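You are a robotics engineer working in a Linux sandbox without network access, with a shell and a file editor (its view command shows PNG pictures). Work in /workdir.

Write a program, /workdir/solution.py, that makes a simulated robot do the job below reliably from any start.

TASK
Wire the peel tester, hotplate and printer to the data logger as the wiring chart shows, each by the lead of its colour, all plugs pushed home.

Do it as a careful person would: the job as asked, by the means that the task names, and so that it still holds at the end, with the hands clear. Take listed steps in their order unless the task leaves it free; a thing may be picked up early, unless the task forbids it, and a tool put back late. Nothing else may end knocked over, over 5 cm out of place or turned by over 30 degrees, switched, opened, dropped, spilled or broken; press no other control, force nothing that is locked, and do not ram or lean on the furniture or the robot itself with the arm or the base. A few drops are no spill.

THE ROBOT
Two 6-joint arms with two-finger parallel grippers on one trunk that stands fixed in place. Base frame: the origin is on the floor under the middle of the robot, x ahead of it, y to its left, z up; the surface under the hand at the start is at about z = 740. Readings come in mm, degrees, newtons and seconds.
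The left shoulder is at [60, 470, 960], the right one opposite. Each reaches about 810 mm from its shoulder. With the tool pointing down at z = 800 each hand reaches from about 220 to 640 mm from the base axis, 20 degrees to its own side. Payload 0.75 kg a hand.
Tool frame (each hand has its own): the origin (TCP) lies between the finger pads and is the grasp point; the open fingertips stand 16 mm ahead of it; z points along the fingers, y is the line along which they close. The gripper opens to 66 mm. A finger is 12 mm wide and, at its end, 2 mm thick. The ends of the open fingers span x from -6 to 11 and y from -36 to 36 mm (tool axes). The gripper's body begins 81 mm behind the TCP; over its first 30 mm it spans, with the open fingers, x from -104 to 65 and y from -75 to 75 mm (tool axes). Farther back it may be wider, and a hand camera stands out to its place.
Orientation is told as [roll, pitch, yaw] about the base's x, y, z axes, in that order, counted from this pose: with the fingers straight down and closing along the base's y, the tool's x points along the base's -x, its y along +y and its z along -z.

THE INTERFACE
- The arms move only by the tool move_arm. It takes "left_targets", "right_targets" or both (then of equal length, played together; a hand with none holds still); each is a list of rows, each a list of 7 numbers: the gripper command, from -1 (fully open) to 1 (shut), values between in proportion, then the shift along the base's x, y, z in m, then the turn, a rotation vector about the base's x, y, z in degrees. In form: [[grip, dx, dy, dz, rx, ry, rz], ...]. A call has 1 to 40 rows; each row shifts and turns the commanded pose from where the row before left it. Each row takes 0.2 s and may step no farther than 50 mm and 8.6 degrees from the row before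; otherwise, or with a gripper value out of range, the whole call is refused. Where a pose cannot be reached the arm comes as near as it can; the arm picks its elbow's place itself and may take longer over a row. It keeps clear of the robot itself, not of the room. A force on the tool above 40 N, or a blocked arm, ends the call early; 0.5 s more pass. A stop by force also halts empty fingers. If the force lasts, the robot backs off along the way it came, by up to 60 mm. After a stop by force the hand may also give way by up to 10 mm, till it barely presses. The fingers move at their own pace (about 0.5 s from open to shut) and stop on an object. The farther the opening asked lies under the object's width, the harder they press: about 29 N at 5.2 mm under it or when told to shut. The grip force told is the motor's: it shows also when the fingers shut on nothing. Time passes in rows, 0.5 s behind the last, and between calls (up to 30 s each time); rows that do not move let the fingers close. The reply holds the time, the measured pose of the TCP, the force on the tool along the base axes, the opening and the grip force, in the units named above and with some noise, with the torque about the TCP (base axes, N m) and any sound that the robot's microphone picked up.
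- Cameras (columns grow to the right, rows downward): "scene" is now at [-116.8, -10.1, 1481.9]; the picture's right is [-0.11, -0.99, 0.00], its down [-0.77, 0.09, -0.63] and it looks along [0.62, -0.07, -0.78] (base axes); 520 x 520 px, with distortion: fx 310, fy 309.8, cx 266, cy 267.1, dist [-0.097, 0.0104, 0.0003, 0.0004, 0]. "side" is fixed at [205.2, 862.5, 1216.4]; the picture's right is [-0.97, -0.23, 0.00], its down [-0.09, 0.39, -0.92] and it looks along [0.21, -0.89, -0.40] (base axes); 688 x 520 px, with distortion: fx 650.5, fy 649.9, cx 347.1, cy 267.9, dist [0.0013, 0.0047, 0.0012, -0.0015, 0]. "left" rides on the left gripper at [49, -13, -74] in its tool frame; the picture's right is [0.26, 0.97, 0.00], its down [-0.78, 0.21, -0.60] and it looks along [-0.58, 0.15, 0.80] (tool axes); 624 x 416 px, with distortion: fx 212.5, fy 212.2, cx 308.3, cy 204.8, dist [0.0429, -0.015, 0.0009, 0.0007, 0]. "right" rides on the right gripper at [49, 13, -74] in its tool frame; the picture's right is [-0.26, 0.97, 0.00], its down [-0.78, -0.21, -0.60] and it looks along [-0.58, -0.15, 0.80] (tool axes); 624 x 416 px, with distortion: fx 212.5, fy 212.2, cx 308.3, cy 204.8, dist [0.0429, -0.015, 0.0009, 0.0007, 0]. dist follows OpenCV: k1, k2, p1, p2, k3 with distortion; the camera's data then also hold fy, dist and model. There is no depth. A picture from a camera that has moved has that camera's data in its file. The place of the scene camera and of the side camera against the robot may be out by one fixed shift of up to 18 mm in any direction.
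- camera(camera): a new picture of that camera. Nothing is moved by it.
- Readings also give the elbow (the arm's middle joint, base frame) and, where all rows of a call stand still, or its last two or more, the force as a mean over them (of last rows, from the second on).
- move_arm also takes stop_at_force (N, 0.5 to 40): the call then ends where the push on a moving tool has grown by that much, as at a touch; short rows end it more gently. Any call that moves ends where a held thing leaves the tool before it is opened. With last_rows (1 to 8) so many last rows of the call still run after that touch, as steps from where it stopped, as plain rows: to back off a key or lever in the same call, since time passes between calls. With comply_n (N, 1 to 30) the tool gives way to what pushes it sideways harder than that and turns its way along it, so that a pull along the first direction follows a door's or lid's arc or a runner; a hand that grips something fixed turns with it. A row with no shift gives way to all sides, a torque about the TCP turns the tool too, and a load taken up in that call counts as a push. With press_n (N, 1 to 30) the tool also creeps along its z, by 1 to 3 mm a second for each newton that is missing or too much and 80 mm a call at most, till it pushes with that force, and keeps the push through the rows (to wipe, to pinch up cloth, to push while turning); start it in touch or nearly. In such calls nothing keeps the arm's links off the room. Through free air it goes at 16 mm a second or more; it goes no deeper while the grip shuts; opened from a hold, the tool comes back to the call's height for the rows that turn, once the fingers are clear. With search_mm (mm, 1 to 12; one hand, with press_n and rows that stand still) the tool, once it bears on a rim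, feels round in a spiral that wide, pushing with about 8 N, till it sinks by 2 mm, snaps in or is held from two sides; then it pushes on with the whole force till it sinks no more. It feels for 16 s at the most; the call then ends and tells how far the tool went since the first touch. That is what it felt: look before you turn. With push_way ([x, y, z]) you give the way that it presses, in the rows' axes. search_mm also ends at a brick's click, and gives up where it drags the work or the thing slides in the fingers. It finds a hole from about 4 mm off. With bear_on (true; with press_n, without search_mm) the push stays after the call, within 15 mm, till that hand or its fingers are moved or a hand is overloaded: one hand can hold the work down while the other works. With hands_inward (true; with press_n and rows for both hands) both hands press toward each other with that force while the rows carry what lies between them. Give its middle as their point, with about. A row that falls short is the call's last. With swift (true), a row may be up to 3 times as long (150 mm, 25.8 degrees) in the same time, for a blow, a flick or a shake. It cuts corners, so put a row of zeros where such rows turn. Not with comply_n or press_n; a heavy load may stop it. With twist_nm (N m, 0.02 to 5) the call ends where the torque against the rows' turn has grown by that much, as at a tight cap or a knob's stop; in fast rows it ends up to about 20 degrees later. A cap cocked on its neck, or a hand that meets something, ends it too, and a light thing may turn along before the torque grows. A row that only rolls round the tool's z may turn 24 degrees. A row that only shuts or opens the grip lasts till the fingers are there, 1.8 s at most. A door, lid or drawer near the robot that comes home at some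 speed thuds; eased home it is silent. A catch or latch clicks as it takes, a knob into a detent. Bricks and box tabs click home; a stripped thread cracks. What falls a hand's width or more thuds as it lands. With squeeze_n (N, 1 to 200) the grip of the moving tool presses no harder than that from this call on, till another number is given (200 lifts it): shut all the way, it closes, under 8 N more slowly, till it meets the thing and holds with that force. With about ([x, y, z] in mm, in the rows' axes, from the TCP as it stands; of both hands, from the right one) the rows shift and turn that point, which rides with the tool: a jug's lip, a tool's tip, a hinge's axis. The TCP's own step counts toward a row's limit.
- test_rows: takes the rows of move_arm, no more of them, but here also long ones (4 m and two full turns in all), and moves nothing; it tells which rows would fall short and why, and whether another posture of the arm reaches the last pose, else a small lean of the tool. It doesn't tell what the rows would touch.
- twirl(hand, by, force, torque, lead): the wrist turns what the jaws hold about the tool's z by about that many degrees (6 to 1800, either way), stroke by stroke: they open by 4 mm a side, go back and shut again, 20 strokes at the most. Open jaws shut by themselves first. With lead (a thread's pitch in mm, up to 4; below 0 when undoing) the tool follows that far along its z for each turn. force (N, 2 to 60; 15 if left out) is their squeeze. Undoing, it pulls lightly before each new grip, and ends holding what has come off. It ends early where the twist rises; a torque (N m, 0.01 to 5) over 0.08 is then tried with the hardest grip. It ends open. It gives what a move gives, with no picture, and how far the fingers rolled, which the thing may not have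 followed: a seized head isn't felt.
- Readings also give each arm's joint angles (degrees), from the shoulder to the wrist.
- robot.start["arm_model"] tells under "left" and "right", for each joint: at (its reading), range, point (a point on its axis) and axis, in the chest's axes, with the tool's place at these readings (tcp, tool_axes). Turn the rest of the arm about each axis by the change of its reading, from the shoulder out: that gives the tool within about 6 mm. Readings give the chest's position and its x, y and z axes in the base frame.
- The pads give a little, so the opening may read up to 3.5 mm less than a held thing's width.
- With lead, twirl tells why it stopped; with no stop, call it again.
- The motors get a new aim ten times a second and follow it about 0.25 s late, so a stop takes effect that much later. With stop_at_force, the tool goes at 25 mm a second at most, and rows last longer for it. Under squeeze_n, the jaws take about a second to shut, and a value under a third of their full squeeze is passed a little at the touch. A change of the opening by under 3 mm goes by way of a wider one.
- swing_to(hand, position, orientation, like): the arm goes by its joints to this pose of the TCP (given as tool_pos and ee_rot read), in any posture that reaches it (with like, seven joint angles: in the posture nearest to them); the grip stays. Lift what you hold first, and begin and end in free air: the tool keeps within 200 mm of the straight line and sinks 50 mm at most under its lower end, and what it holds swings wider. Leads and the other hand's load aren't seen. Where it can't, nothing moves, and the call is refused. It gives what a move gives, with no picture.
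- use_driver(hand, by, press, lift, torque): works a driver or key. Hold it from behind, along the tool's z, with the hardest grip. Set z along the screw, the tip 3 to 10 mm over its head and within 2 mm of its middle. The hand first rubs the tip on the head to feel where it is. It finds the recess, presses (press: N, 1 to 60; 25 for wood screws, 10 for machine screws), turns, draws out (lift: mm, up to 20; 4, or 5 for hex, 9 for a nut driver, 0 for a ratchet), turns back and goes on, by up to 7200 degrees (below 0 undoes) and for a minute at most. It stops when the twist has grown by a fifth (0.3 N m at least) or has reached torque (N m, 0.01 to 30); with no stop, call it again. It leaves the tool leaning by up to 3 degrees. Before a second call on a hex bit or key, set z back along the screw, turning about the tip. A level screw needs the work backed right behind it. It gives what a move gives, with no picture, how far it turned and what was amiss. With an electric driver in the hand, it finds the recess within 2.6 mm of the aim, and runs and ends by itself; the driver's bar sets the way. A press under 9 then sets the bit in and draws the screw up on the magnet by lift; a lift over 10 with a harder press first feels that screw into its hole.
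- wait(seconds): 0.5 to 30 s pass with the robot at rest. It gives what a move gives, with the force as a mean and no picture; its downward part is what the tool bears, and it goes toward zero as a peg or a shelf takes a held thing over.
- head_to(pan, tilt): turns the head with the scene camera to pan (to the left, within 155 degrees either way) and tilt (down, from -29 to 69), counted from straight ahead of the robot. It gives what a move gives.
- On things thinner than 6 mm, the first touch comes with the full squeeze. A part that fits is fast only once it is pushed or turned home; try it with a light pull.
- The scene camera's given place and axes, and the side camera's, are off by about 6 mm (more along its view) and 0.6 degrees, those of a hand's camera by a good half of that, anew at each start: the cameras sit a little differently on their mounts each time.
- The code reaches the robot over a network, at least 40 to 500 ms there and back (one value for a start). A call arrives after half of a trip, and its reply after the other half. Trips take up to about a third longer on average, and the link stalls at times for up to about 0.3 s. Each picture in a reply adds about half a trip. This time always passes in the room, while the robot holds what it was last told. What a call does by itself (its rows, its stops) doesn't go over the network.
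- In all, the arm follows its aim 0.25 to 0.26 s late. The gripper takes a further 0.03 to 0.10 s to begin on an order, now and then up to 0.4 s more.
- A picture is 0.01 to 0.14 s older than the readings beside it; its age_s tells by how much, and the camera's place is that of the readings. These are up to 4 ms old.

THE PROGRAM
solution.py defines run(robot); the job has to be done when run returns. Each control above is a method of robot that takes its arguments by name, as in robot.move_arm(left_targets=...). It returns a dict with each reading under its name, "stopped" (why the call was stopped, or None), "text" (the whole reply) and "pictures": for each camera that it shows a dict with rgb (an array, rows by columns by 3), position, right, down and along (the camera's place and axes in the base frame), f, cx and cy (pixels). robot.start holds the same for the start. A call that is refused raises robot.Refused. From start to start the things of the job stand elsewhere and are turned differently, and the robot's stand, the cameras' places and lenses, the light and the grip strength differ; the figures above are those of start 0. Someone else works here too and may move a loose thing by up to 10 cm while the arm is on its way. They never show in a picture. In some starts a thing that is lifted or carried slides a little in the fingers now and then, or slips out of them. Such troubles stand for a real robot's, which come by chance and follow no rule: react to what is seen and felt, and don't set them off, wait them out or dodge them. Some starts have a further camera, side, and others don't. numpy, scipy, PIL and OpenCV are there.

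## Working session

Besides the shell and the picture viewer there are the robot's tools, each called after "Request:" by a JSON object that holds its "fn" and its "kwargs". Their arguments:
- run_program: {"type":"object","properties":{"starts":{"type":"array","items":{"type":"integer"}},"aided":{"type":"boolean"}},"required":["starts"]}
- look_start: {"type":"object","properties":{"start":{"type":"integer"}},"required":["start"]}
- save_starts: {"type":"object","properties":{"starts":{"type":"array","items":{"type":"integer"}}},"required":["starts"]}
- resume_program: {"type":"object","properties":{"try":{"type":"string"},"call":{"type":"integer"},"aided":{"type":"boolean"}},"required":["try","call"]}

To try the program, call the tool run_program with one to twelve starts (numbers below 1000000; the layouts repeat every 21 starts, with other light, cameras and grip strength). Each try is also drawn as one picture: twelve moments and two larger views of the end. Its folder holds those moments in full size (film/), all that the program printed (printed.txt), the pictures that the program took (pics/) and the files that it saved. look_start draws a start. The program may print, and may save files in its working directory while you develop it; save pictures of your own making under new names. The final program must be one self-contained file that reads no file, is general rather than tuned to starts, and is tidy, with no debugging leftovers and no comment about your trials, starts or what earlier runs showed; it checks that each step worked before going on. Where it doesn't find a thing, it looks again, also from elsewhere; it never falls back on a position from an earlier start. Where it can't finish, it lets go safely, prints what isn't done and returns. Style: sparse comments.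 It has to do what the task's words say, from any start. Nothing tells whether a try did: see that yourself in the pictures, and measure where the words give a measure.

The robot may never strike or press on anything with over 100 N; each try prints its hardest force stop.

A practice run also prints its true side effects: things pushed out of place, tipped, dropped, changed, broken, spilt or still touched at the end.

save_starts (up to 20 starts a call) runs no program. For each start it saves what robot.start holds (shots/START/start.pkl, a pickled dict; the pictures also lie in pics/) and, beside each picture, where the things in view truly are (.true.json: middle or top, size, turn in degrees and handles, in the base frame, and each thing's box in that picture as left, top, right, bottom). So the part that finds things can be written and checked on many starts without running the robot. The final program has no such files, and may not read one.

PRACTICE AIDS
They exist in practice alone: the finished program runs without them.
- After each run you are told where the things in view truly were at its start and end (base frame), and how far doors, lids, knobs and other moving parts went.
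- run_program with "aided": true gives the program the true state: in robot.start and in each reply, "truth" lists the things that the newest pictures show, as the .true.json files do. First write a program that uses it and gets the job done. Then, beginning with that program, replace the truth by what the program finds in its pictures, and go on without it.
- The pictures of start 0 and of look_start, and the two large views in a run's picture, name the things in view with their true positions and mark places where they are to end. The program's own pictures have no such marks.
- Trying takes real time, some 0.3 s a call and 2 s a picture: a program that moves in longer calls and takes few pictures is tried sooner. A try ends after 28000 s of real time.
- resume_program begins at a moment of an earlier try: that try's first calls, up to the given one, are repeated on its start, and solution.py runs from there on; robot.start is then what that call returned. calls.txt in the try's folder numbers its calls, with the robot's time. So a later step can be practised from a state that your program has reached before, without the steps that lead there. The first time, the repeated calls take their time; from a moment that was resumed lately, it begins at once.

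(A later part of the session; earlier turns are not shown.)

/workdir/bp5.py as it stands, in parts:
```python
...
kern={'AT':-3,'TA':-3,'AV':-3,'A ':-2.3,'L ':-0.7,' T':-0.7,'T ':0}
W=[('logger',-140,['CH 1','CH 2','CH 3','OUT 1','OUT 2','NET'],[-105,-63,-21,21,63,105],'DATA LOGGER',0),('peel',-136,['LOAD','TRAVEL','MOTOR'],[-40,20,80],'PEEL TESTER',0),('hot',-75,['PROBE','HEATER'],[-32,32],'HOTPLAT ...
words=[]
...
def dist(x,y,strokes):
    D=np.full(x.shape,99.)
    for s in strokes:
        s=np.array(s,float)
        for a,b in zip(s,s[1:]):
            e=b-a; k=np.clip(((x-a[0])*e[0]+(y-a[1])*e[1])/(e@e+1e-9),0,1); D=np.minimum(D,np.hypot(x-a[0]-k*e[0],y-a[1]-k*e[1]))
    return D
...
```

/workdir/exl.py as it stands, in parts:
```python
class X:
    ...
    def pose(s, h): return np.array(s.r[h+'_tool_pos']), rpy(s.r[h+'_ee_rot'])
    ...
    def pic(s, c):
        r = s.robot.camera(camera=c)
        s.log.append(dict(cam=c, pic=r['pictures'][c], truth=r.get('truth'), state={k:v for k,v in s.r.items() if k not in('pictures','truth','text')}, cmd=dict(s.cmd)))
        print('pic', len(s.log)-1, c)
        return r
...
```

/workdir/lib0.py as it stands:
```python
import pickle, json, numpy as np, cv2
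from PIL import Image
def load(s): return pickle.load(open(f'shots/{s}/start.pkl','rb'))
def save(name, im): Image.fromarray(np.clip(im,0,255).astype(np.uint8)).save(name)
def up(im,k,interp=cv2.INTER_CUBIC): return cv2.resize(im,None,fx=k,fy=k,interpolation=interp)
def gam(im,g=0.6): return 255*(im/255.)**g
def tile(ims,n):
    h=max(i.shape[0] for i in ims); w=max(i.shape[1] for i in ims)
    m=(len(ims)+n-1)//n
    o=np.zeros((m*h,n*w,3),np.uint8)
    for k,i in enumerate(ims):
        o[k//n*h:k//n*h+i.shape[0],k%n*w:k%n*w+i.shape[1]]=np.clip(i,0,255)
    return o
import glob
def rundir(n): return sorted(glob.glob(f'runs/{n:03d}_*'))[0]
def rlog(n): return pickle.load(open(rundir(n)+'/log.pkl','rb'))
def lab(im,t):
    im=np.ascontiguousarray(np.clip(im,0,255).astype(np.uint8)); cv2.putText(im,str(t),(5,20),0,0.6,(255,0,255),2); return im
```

```bash
cd /workdir; mkdir -p src; cat > src/p1_geom.py <<'E'
"""Wires the peel tester, hotplate and printer to the data logger. Units: mm and degrees."""
import itertools

import cv2
import numpy as np
from scipy.optimize import linear_sum_assignment
from scipy.spatial.transform import Rotation

HANDS = ('left', 'right')
SIDE = {'left': 1, 'right': -1}
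UP = np.array([0., 0., 1.])
TOOL_DOWN = np.diag([-1., 1., -1.])
norm = np.linalg.norm


# ---------------------------------------------------------------- geometry

def turn(vector):
    return cv2.Rodrigues(np.radians(np.asarray(vector, float)))[0]


def turn_of(R):
    return np.degrees(Rotation.from_matrix(R).as_rotvec())


def wrap(angle):
    return (angle + 180) % 360 - 180


def heading(v):
    return np.degrees(np.arctan2(v[1], v[0]))


def skew(v):
    return np.array([[0, -v[2], v[1]], [v[2], 0, -v[0]], [-v[1], v[0], 0]])


class Pose:
    def __init__(self, p=(0, 0, 0), R=None):
        self.p = np.array(p, float)
        self.R = np.eye(3) if R is None else R

    def __matmul__(self, other):
        if isinstance(other, Pose):
            return Pose(self.p + self.R @ other.p, self.R @ other.R)
        return np.asarray(other, float) @ self.R.T + self.p

    def inv(self):
        return Pose(-self.R.T @ self.p, self.R.T)

    def shifted(self, d):
        return Pose(self.p + d, self.R)

    def nudged(self, x):
        """The pose after a shift and a turn, both in its own axes."""
        return self @ Pose(x[:3], turn(x[3:]))

    def nudge_to(self, other):
        d = self.inv() @ other
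        return np.r_[d.p, turn_of(d.R)]

    def toward(self, other, t):
        return self.nudged(t * self.nudge_to(other))


def level(p, yaw):
    return Pose(p, turn([0, 0, yaw]))


def tool_pose(p, yaw=0., tilt=0.):
    """Fingers down, leaning ahead by tilt; the hand's camera looks along yaw."""
    return Pose(p, turn([0, 0, yaw]) @ turn([0, -tilt, 0]) @ TOOL_DOWN)


class View:
    """A picture with its lens and place."""

    def __init__(self, pic):
        self.rgb = np.asarray(pic['rgb'])[..., :3].astype(np.float32)
        axes = np.array([pic['right'], pic['down'], pic['along']], float).T
        self.pose = Pose(pic['position'], Rotation.from_matrix(axes).as_matrix())
        self.f = np.array([pic['f'], pic.get('fy', pic['f'])], float)
        self.centre = np.array([pic['cx'], pic['cy']], float)
        self.dist = np.array(pic.get('dist', np.zeros(5)), float)
        self.free = np.ones(self.rgb.shape[:2], np.float32)

    def pixels(self, c):
        z = np.maximum(c[..., 2], 1e-2)
        x, y = c[..., 0] / z, c[..., 1] / z
        r2 = np.minimum(x * x + y * y, 3.5)
        k1, k2, p1, p2, k3 = self.dist[:5]
        g = 1 + r2 * (k1 + r2 * (k2 + r2 * k3))
        bent = np.stack([x * g + 2 * p1 * x * y + p2 * (r2 + 2 * x * x),
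                         y * g + 2 * p2 * x * y + p1 * (r2 + 2 * y * y)], -1)
        return np.where(c[..., 2:] > 1, np.clip(bent * self.f + self.centre, -3e3, 3e3), -3e3)

    def project(self, points):
        return self.pixels(self.pose.inv() @ points)

    def slopes(self, c):
        """Pixel change per mm, for points given in the camera's axes."""
        return np.stack([self.pixels(c + d) - self.pixels(c - d) for d in 0.5 * np.eye(3)], -1)

    def at(self, uv, image=None):
        uv = np.asarray(uv, np.float32)
        flat = uv.reshape(-1, uv.shape[-2], 2)
        image = self.rgb if image is None else image
        out = cv2.remap(image, flat[..., 0], flat[..., 1], cv2.INTER_LINEAR)
        return out.reshape(uv.shape[:-1] + image.shape[2:])


def motion_slopes(points):
    """Change of points per unit of a nudge of the frame that they are fixed in."""
    spin = np.radians(np.cross(np.eye(3), points[:, None])).transpose(0, 2, 1)
    return np.concatenate([np.broadcast_to(np.eye(3), spin.shape), spin], 2)


class Chain:
    """Kinematics of one arm."""

    def __init__(self, start, hand):
        model = start['arm_model'][hand]
        self.used = [i for i, a in enumerate(model['axis']) if norm(a) > 0.5]
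        chest = Pose(start['chest position'], np.array(start['chest axes'], float).T)
        self.q0 = np.array(model['at'], float)[self.used]
        self.limits = np.array(model['range'], float)[self.used]
        self.points = chest @ np.array(model['point'])[self.used]
        axes = np.array(model['axis'])[self.used] @ chest.R.T
        self.axes = axes / norm(axes, axis=1)[:, None]
        self.tool = chest @ Pose(model['tcp'], Rotation.from_matrix(np.array(model['tool_axes']).T).as_matrix())

    def forward(self, q):
        """The tool's pose and its slopes against the joints, in base axes."""
        R, t, axes, points = np.eye(3), np.zeros(3), [], []
        for a, p, d in zip(self.axes, self.points, q - self.q0):
            axes.append(R @ a)
            points.append(R @ p + t)
            Q = turn(a * d)
            t, R = t + R @ (p - Q @ p), R @ Q
        tool = Pose(t, R) @ self.tool
        axes = np.array(axes)
        return tool, np.vstack([np.radians(np.cross(axes, tool.p - np.array(points))).T, axes.T])

    def inverse(self, goal, q):
        """The joints near q that reach goal, and by how much they miss it."""
        q = np.array(q, float)
        for _ in range(25):
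            tool, J = self.forward(q)
            miss = np.r_[goal.p - tool.p, 3 * np.degrees(cv2.Rodrigues(goal.R @ tool.R.T)[0].ravel())]
            if norm(miss) < 0.03:
                break
            J[3:] *= 3
            step = np.linalg.solve(J.T @ J + 2e-3 * np.eye(6), J.T @ miss)
            q += step * min(1, 20 / np.abs(step).max())
        return q, norm(miss)

E
cat > src/p2_panel.py <<'E'

# ---------------------------------------------------------------- front panels

# Stroke font, 28 units high: advance width and polylines of each letter.
FONT = {
    'A': (29.6, '4.5,2.5 13,25 16.5,25 25,2.5|8,9.5 22,9.5'),
    'B': (29.6, '6,2.5 6,25.5 19,25.5 23.5,23 23,18 19,14.5 6,14.5|19,15 24.5,11 25,5 19,2 6,2.5'),
    'C': (29.6, '25,22.5 20.5,25.5 13,26 7,23 4.5,14 7,5.5 13.5,2 20.5,2.5 25,6'),
    'D': (29.6, '5.5,2.5 5.5,25.5 16,25.5 22.5,22.5 25.5,14 22.5,5.5 16.5,2.5 5.5,2.5'),
    'E': (27.3, '22.5,26 5.5,25.5 5.5,2.5 23,2|5.5,14 21,14'),
    'G': (31.9, '25.5,22.5 21,25.5 14,26.5 7,23 4,14 7,5 14,2 21,2 26.5,5.5 27,11.5 20,12.5'),
    'H': (29.6, '6,2.5 6,25.5|24,2.5 24,25.5|6,14.5 24,14.5'),
    'I': (11.4, '5.5,2 5.5,26'),
    'L': (25.0, '6,25.5 5.5,2.5 21,2'),
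    'M': (34.1, '5.5,3 6,25.5 8,25.5 17,3.5 26.5,25 28,25.5 28.5,3'),
    'N': (29.6, '5.5,2.5 5.5,25.5 7.5,25 21.5,3 24,2.5 24.5,25.5'),
    'O': (31.9, '14,26 7,23 4,14 7.5,4.5 16,1.5 24.5,4.5 28,14 25,23 18,26 14,26'),
    'P': (27.3, '6,2.5 5.5,25.5 18,25.5 22.5,22.5 23,16 18.5,12.5 5.5,12'),
    'R': (29.6, '5.5,2.5 5.5,25 18.5,25.5 24,22.5 24,17 19.5,12.5 5.5,13|17,12.5 24,2.5'),
    'S': (27.3, '22.5,24 18,26 9,25.5 5,21.5 7,17 21.5,12.5 24,7 18.5,2 9.5,2.5 5,5'),
    'T': (25.0, '3.5,25.5 21.5,25.5|12.5,25.5 12.5,2.5'),
    'U': (29.6, '5,25.5 5.5,8 8,3.5 15,2 21.5,4 24,8.5 24,25.5'),
    'V': (27.3, '4,25.5 13,2.5 14.5,2.5 23.5,25.5'),
    '1': (22.8, '5.5,23 11,25 12.5,25.5 12.5,2.5|5.5,2.5 18.5,2.5'),
    '2': (22.8, '4.5,23 9,26 15,25.5 18,21.5 16.5,16.5 6.5,7.5 4,3 18,2.5'),
    '3': (22.8, '4.5,23.5 8.5,26 15,25.5 18,21.5 15,15 10.5,14.5|15,14 19,7.5 15.5,2.5 8.5,2 4,5'),
    ' ': (11.4, ''),
}
KERNING = {'AT': -3, 'TA': -3, 'AV': -3, 'A ': -2.3, 'L ': -0.7, ' T': -0.7}

# A panel's frame: origin in its middle at socket height, x into it, z up; u = -y runs to the right.
# Plate width, foot of the red stripe, height of the labels, the name's place and size, and
# for each socket its label, place, kind and letter size.
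LOGGER = 'DATA LOGGER'
PANELS = {
    'PEEL TESTER': (248, 25.2, 17.15, (-22.3, 7.65),
                    [('LOAD', -40, 'jack', 8.0), ('TRAVEL', 20, 'jack', 5.75), ('MOTOR', 80, 'barrel', 6.1)]),
    LOGGER: (258, 30, 21.25, (-21.65, 7.45),
             [('CH 1', -105, 'jack', 9.53), ('CH 2', -63, 'jack', 9.53), ('CH 3', -21, 'jack', 9.53),
              ('OUT 1', 21, 'barrel', 7.73), ('OUT 2', 63, 'barrel', 7.73), ('NET', 105, 'net', 9.76)]),
    'HOTPLATE': (128, 25.2, 17.15, (-22.3, 7.65), [('PROBE', -32, 'jack', 6.34), ('HEATER', 32, 'barrel', 5.58)]),
    'PRINTER': (88, 25.2, 17.15, (-22.3, 7.8), [('DATA', 0, 'net', 8.58)]),
}
SOCKETS = {label: (name, u, kind) for name, panel in PANELS.items() for label, u, kind, _ in panel[4]}
SOCKET_HEIGHT = 35.
FINE = 8


def write(image, text, x, y, size, shade):
    starts = np.cumsum([0] + [FONT[c][0] + KERNING.get(text[i:i + 2], 0) for i, c in enumerate(text)])
    k = size / 28
    for c, start in zip(text, starts - starts[-1] / 2):
        for stroke in filter(None, FONT[c][1].split('|')):
            p = np.array([point.split(',') for point in stroke.split()], float)
            line = np.c_[x + k * (p[:, 0] + start), y - k * (p[:, 1] - 14)]
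            cv2.polylines(image, [np.rint(16 * line).astype(np.int32)], False, shade,
                          max(1, round(5.5 * k - 1)), cv2.LINE_AA, 4)


def plane_grid(half_u, half_v, step, u0=0., v0=0.):
    nu, nv = round(half_u / step), round(half_v / step)
    u, v = np.meshgrid(u0 + step * np.arange(-nu, nu + 1), v0 - step * np.arange(-nv, nv + 1))
    return np.stack([np.zeros_like(u), -u, v], -1)


class Panel:
    def __init__(self, name):
        self.name = name
        self.width, stripe, label_v, (name_v, name_size), sockets = PANELS[name]
        grid = plane_grid(self.width / 2, 36, 1 / FINE)
        u, v = -grid[..., 1], grid[..., 2]
        self.origin = np.array([u.shape[1] - 1, u.shape[0] - 1]) / 2
        image = np.full(u.shape, 250, np.uint8)
        image[(v > stripe) & (v < stripe + 2.8)] = 75
        write(image, name, *self.spot(-0.2, name_v), FINE * name_size, 92)
        half = 0.43 * name_size * len(name)
        self.patches = [(x, name_v + 0.5, 8, 6) for x in np.linspace(6 - half, half - 6, 2 + int(half // 8))]
        for label, x, kind, size in sockets:
            write(image, label, *self.spot(x - 0.15, label_v), FINE * size, 60)
            if kind == 'net':
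                image[(abs(u - x) < 9.5) & (abs(v) < 9.5)] = 135
                image[(abs(u - x) < 6.3) & (abs(v) < 4.3)] = 30
            else:
                image[np.hypot(u - x, v) < 7] = 135
                image[np.hypot(u - x, v) < (2 if kind == 'jack' else 3)] = 20
            self.patches += [(x, 0, 11, 11), (x - 9, label_v, 9, 7), (x + 9, label_v, 9, 7)]
        self.image = image.astype(np.float32)
        self.blurred = {}

    def spot(self, u, v):
        return self.origin[0] + FINE * u, self.origin[1] - FINE * v

    def template(self, grid, blur):
        blur = round(blur * 4) / 4 or 0.25
        if blur not in self.blurred:
            self.blurred[blur] = cv2.GaussianBlur(self.image, (0, 0), blur * FINE)
        x, y = self.spot(-grid[..., 1], grid[..., 2])
        return cv2.remap(self.blurred[blur], x.astype(np.float32), y.astype(np.float32), cv2.INTER_LINEAR,
                         borderMode=cv2.BORDER_REPLICATE)


def correlate(image, free, template, share):
    """Normalised correlation over the free pixels, where these hold that share of the template's pattern."""
    t = template - template.mean()
    i = (image - (image * free).sum() / (free.sum() + 1)) * free
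    one = np.ones_like(t)
    n, st, stt, si, sii, sit = (cv2.matchTemplate(a.astype(np.float32), b, cv2.TM_CCORR) for a, b in
                                ((free, one), (free, t), (free, t * t), (i, one), (i * i, one), (i, t)))
    n = np.maximum(n, 1)
    var_t, var_i = np.maximum(stt - st * st / n, 0), np.maximum(sii - si * si / n, 0)
    score = (sit - st * si / n) / np.sqrt(var_t * (var_i + n) + 1e-6)
    return np.where(var_t > share * (t * t).sum(), score, -1), var_t / (t * t).sum()


def flatten(view, frame, grid):
    uv = view.project(frame @ grid)
    return view.at(uv).mean(-1), (view.at(uv, view.free) > 0.99).astype(np.float32)


def search_panel(view, panel, frame, reach_u, depths):
    """Looks for the panel around frame. Gives the score and the frame that fit best."""
    step = 1.5
    template = panel.template(plane_grid(panel.width / 2 - 2, 28, step), 1.75)
    template = template - cv2.GaussianBlur(template, (0, 0), 5)
    grid = plane_grid(panel.width / 2 + reach_u, 65, step)
    best = (-1, frame)
    for depth, roll, yaw in itertools.product(depths, (-6, -3, 0, 3, 6), (-12, -6, 0, 6, 12)):
        guess = frame.nudged([depth, 0, 0, 0, 0, yaw]).nudged([0, 0, 0, roll, 0, 0])
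        image, free = flatten(view, guess, grid)
        image = cv2.GaussianBlur(np.log(image + 10) * free, (0, 0), 1) / (cv2.GaussianBlur(free, (0, 0), 1) + 1e-3)
        image -= cv2.GaussianBlur(image * free, (0, 0), 5) / (cv2.GaussianBlur(free, (0, 0), 5) + 1e-3)
        score, seen = correlate(100 * np.clip(image, -0.4, 0.25), free, template, 0.4)
        _, top, _, (x, y) = cv2.minMaxLoc(score * seen ** 0.3)
        if top > best[0]:
            best = (top, guess @ Pose(grid[y + template.shape[0] // 2, x + template.shape[1] // 2]))
    return best


def match_patches(view, panel, frame, reach, patches=None):
    """Points of the panel, and the pixels at which they show."""
    points, pixels = [], []
    for u, v, half_u, half_v in patches or panel.patches:
        c = view.pose.inv() @ (frame @ [0, -u, v])
        if not view.at(view.pixels(c[None]), np.ones_like(view.free))[0] > 0.99:
            continue
        grain = 1 / np.linalg.svd((view.slopes(c) @ view.pose.R.T @ frame.R)[:, 1:])[1]
        if grain[1] > 2.6:
            continue
        step = max(1 / 3, reach / 12)
        template = panel.template(plane_grid(half_u, half_v, step, u, v), max(0.4 * grain.sum(), step))
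        margin = round(reach / step)
        grid = plane_grid((round(half_u / step) + margin) * step, (round(half_v / step) + margin) * step, step, u, v)
        score, _ = correlate(*flatten(view, frame, grid), template, 0.45)
        _, top, _, (x, y) = cv2.minMaxLoc(score)
        around = score[max(y - 1, 0):y + 2, max(x - 1, 0):x + 2]
        if top < 0.8 or around.size < 9 or around.min() < 0:
            continue
        slope = np.array([around[1, 2] - around[1, 0], around[2, 1] - around[0, 1]]) / 2
        mixed = (around[0, 0] + around[2, 2] - around[0, 2] - around[2, 0]) / 4
        bend = np.array([[around[1, 0] + around[1, 2] - 2 * top, mixed], [mixed, around[0, 1] + around[2, 1] - 2 * top]])
        if np.linalg.eigvalsh(bend)[1] > -0.012 * step ** 2:
            continue
        du, dv = step * (np.array([x, y]) - margin - np.linalg.solve(bend, slope))
        points.append([0, -u, v])
        pixels.append(view.project(frame @ [0, -u - du, v - dv]))
    return np.array(points, float).reshape(-1, 3), np.array(pixels).reshape(-1, 2)


def fit_points(view, frame, points, pixels, spread):
    """Moves frame so that its points show at the pixels. Gives it, its information matrix and the inliers."""
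    guess, stiffness = frame, np.diag(1 / np.square(spread))
    for scale in (8, 4, 2, 1, 0.6, 0.6):
        to_camera = view.pose.inv() @ frame
        c = to_camera @ points
        miss = pixels - view.pixels(c)
        weight = 1 / (1 + (miss ** 2).sum(1) / scale ** 2) ** 2
        J = (view.slopes(c) @ to_camera.R @ motion_slopes(points)).reshape(-1, 6)
        JW = J.T * np.repeat(weight, 2) / 0.2 ** 2
        frame = frame.nudged(np.linalg.solve(JW @ J + stiffness, JW @ miss.ravel() + stiffness @ frame.nudge_to(guess)))
    return frame, JW @ J, weight > 0.25


def track_panel(view, panel, frame, reaches, spread):
    """The panel's frame as this view shows it, with its information matrix and the count of patches."""
    for reach in reaches:
        points, pixels = match_patches(view, panel, frame, reach)
        if len(points) == 0:
            return frame, None, 0
        frame, information, inliers = fit_points(view, frame, points, pixels, spread)
    return frame, information, int(inliers.sum())

E
cat > dev.py <<'E'
import glob,os
os.environ['OMP_NUM_THREADS']='1'; os.environ['OPENBLAS_NUM_THREADS']='1'
from lib0 import *
for _f in sorted(glob.glob('src/p*.py')): exec(compile(open(_f).read(),_f,'exec'))
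np.set_printoptions(precision=2,suppress=True,linewidth=200)
import time
E
cat > t1.py <<'E'
exec(open('dev.py').read())
P={n:Panel(n) for n in PANELS}
save('v/a.png',tile([np.repeat(cv2.resize(p.image,None,fx=.4,fy=.4,interpolation=cv2.INTER_AREA)[...,None],3,2) for p in P.values()],2))
L=pickle.load(open('runs/005_start0/log.pkl','rb'))
for i,n in ((5,LOGGER),(7,LOGGER),(11,LOGGER),(22,LOGGER),(24,LOGGER),(1,'PEEL TESTER'),(12,'PEEL TESTER'),(18,'HOTPLATE'),(18,'PRINTER'),(31,'PRINTER'),(1,'HOTPLATE')):
    v=View(L[i]['pic']); t=time.time()
    s,f=search_panel(v,P[n],level([530,v.pose.p[1],775],0),200,np.arange(-40,41,13))
    t1=time.time()
    f2,I,k=track_panel(v,P[n],f,(8,4,2,2),[20,20,20,6,6,6])
    print(i,n,round(s,2),f.p,f2.p,turn_of(f2.R),k,len(P[n].patches),'%.1f %.1f'%(t1-t,time.time()-t1))
E
python3 t1.py
```

```text
5 DATA LOGGER 0.84 [529.   -0.8 773.5] [529.36   0.02 773.15] [-0.36  1.56 -0.47] 24 24 2.2 0.5
7 DATA LOGGER 0.36 [529.   -4.4 776.5] [530.65  -4.59 776.41] [-1.46  1.31 -0.48] 9 24 2.2 0.5
11 DATA LOGGER 0.39 [549.07 115.21 758.84] [533.73 115.37 769.67] [-5.02  0.09 -5.21] 5 24 2.1 0.6
22 DATA LOGGER 0.77 [540.84 -22.36 757.89] [536.45 -22.03 760.16] [ 3.43  4.   -5.42] 24 24 2.2 0.5
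24 DATA LOGGER 0.47 [529.   -20.06 767.54] [536.43 -20.55 763.75] [ 2.82  4.49 -6.61] 13 24 2.0 0.5
1 PEEL TESTER 0.84 [529.  296.1 773.5] [527.8  295.53 772.97] [0.05 1.64 0.68] 15 15 2.2 0.3
12 PEEL TESTER 0.49 [537.14 285.75 773.5 ] [533.21 286.1  776.  ] [-1.63  0.8  -0.19] 11 15 2.0 0.3
18 HOTPLATE 0.81 [ 542.   -259.44  774.6 ] [ 542.32 -258.48  774.01] [ 3.58  1.92 -7.2 ] 11 11 1.9 0.2
18 PRINTER 0.82 [ 518.67 -396.94  768.32] [ 523.93 -402.04  765.41] [ 3.57  1.57 -7.19] 7 7 1.7 0.1
31 PRINTER 0.84 [ 509.93 -393.24  759.43] [ 510.57 -393.65  759.3 ] [ 3.67  2.58 -7.1 ] 7 7 1.6 0.2
1 HOTPLATE 0.77 [530.71 245.29 772.64] [534.44 244.08 769.57] [3.08 0.15 6.26] 2 11 1.8 0.2
```

```bash
cd /workdir; ls; ls src runs v | head -100; cat dev.py lib0.py; cat src/p1_geom.py
```

```text
base.py
bp.py
bp2.py
bp3.py
bp4.py
bp5.py
cal1.py
cam.py
dev.py
ex1.py
ex2.py
ex3.py
exl.py
init.pkl
kin.py
lib0.py
panels0.pkl
panels1.pkl
pics
runs
shots
socks.pkl
solution.py
src
start0
t1.py
v
runs:
003_start0
004_start0
005_start0
005_start21

src:
p1_geom.py
p2_panel.py

v:
a.png
b.png
c.png
side0.png
side12.png
side18.png
side6.png
import glob,os
os.environ['OMP_NUM_THREADS']='1'; os.environ['OPENBLAS_NUM_THREADS']='1'
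from lib0 import *
for _f in sorted(glob.glob('src/p*.py')): exec(compile(open(_f).read(),_f,'exec'))
np.set_printoptions(precision=2,suppress=True,linewidth=200)
import time
import pickle, json, numpy as np, cv2
from PIL import Image
def load(s): return pickle.load(open(f'shots/{s}/start.pkl','rb'))
def save(name, im): Image.fromarray(np.clip(im,0,255).astype(np.uint8)).save(name)
def up(im,k,interp=cv2.INTER_CUBIC): return cv2.resize(im,None,fx=k,fy=k,interpolation=interp)
def gam(im,g=0.6): return 255*(im/255.)**g
def tile(ims,n):
    h=max(i.shape[0] for i in ims); w=max(i.shape[1] for i in ims)
    m=(len(ims)+n-1)//n
    o=np.zeros((m*h,n*w,3),np.uint8)
    for k,i in enumerate(ims):
        o[k//n*h:k//n*h+i.shape[0],k%n*w:k%n*w+i.shape[1]]=np.clip(i,0,255)
    return o
import glob
def rundir(n): return sorted(glob.glob(f'runs/{n:03d}_*'))[0]
def rlog(n): return pickle.load(open(rundir(n)+'/log.pkl','rb'))
def lab(im,t):
    im=np.ascontiguousarray(np.clip(im,0,255).astype(np.uint8)); cv2.putText(im,str(t),(5,20),0,0.6,(255,0,255),2); return im
"""Wires the peel tester, hotplate and printer to the data logger. Units: mm and degrees."""
import itertools

import cv2
import numpy as np
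from scipy.optimize import linear_sum_assignment
from scipy.spatial.transform import Rotation

HANDS = ('left', 'right')
SIDE = {'left': 1, 'right': -1}
UP = np.array([0., 0., 1.])
TOOL_DOWN = np.diag([-1., 1., -1.])
norm = np.linalg.norm


# ---------------------------------------------------------------- geometry

def turn(vector):
    return cv2.Rodrigues(np.radians(np.asarray(vector, float)))[0]


def turn_of(R):
    return np.degrees(Rotation.from_matrix(R).as_rotvec())


def wrap(angle):
    return (angle + 180) % 360 - 180


def heading(v):
    return np.degrees(np.arctan2(v[1], v[0]))


def skew(v):
    return np.array([[0, -v[2], v[1]], [v[2], 0, -v[0]], [-v[1], v[0], 0]])


class Pose:
    def __init__(self, p=(0, 0, 0), R=None):
        self.p = np.array(p, float)
        self.R = np.eye(3) if R is None else R

    def __matmul__(self, other):
        if isinstance(other, Pose):
            return Pose(self.p + self.R @ other.p, self.R @ other.R)
        return np.asarray(other, float) @ self.R.T + self.p

    def inv(self):
        return Pose(-self.R.T @ self.p, self.R.T)

    def shifted(self, d):
        return Pose(self.p + d, self.R)

    def nudged(self, x):
        """The pose after a shift and a turn, both in its own axes."""
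        return self @ Pose(x[:3], turn(x[3:]))

    def nudge_to(self, other):
        d = self.inv() @ other
        return np.r_[d.p, turn_of(d.R)]

    def toward(self, other, t):
        return self.nudged(t * self.nudge_to(other))


def level(p, yaw):
    return Pose(p, turn([0, 0, yaw]))


def tool_pose(p, yaw=0., tilt=0.):
    """Fingers down, leaning ahead by tilt; the hand's camera looks along yaw."""
    return Pose(p, turn([0, 0, yaw]) @ turn([0, -tilt, 0]) @ TOOL_DOWN)


class View:
    """A picture with its lens and place."""

    def __init__(self, pic):
        self.rgb = np.asarray(pic['rgb'])[..., :3].astype(np.float32)
        axes = np.array([pic['right'], pic['down'], pic['along']], float).T
        self.pose = Pose(pic['position'], Rotation.from_matrix(axes).as_matrix())
        self.f = np.array([pic['f'], pic.get('fy', pic['f'])], float)
        self.centre = np.array([pic['cx'], pic['cy']], float)
        self.dist = np.array(pic.get('dist', np.zeros(5)), float)
        self.free = np.ones(self.rgb.shape[:2], np.float32)

    def pixels(self, c):
        z = np.maximum(c[..., 2], 1e-2)
        x, y = c[..., 0] / z, c[..., 1] / z
        r2 = np.minimum(x * x + y * y, 3.5)
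        k1, k2, p1, p2, k3 = self.dist[:5]
        g = 1 + r2 * (k1 + r2 * (k2 + r2 * k3))
        bent = np.stack([x * g + 2 * p1 * x * y + p2 * (r2 + 2 * x * x),
                         y * g + 2 * p2 * x * y + p1 * (r2 + 2 * y * y)], -1)
        return np.where(c[..., 2:] > 1, np.clip(bent * self.f + self.centre, -3e3, 3e3), -3e3)

    def project(self, points):
        return self.pixels(self.pose.inv() @ points)

    def slopes(self, c):
        """Pixel change per mm, for points given in the camera's axes."""
        return np.stack([self.pixels(c + d) - self.pixels(c - d) for d in 0.5 * np.eye(3)], -1)

    def at(self, uv, image=None):
        uv = np.asarray(uv, np.float32)
        flat = uv.reshape(-1, uv.shape[-2], 2)
        image = self.rgb if image is None else image
        out = cv2.remap(image, flat[..., 0], flat[..., 1], cv2.INTER_LINEAR)
        return out.reshape(uv.shape[:-1] + image.shape[2:])


def motion_slopes(points):
    """Change of points per unit of a nudge of the frame that they are fixed in."""
    spin = np.radians(np.cross(np.eye(3), points[:, None])).transpose(0, 2, 1)
    return np.concatenate([np.broadcast_to(np.eye(3), spin.shape), spin], 2)


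class Chain:
    """Kinematics of one arm."""

    def __init__(self, start, hand):
        model = start['arm_model'][hand]
        self.used = [i for i, a in enumerate(model['axis']) if norm(a) > 0.5]
        chest = Pose(start['chest position'], np.array(start['chest axes'], float).T)
        self.q0 = np.array(model['at'], float)[self.used]
        self.limits = np.array(model['range'], float)[self.used]
        self.points = chest @ np.array(model['point'])[self.used]
        axes = np.array(model['axis'])[self.used] @ chest.R.T
        self.axes = axes / norm(axes, axis=1)[:, None]
        self.tool = chest @ Pose(model['tcp'], Rotation.from_matrix(np.array(model['tool_axes']).T).as_matrix())

    def forward(self, q):
        """The tool's pose and its slopes against the joints, in base axes."""
        R, t, axes, points = np.eye(3), np.zeros(3), [], []
        for a, p, d in zip(self.axes, self.points, q - self.q0):
            axes.append(R @ a)
            points.append(R @ p + t)
            Q = turn(a * d)
            t, R = t + R @ (p - Q @ p), R @ Q
        tool = Pose(t, R) @ self.tool
        axes = np.array(axes)
        return tool, np.vstack([np.radians(np.cross(axes, tool.p - np.array(points))).T, axes.T])

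    def inverse(self, goal, q):
        """The joints near q that reach goal, and by how much they miss it."""
        q = np.array(q, float)
        for _ in range(25):
            tool, J = self.forward(q)
            miss = np.r_[goal.p - tool.p, 3 * np.degrees(cv2.Rodrigues(goal.R @ tool.R.T)[0].ravel())]
            if norm(miss) < 0.03:
                break
            J[3:] *= 3
            step = np.linalg.solve(J.T @ J + 2e-3 * np.eye(6), J.T @ miss)
            q += step * min(1, 20 / np.abs(step).max())
        return q, norm(miss)
```

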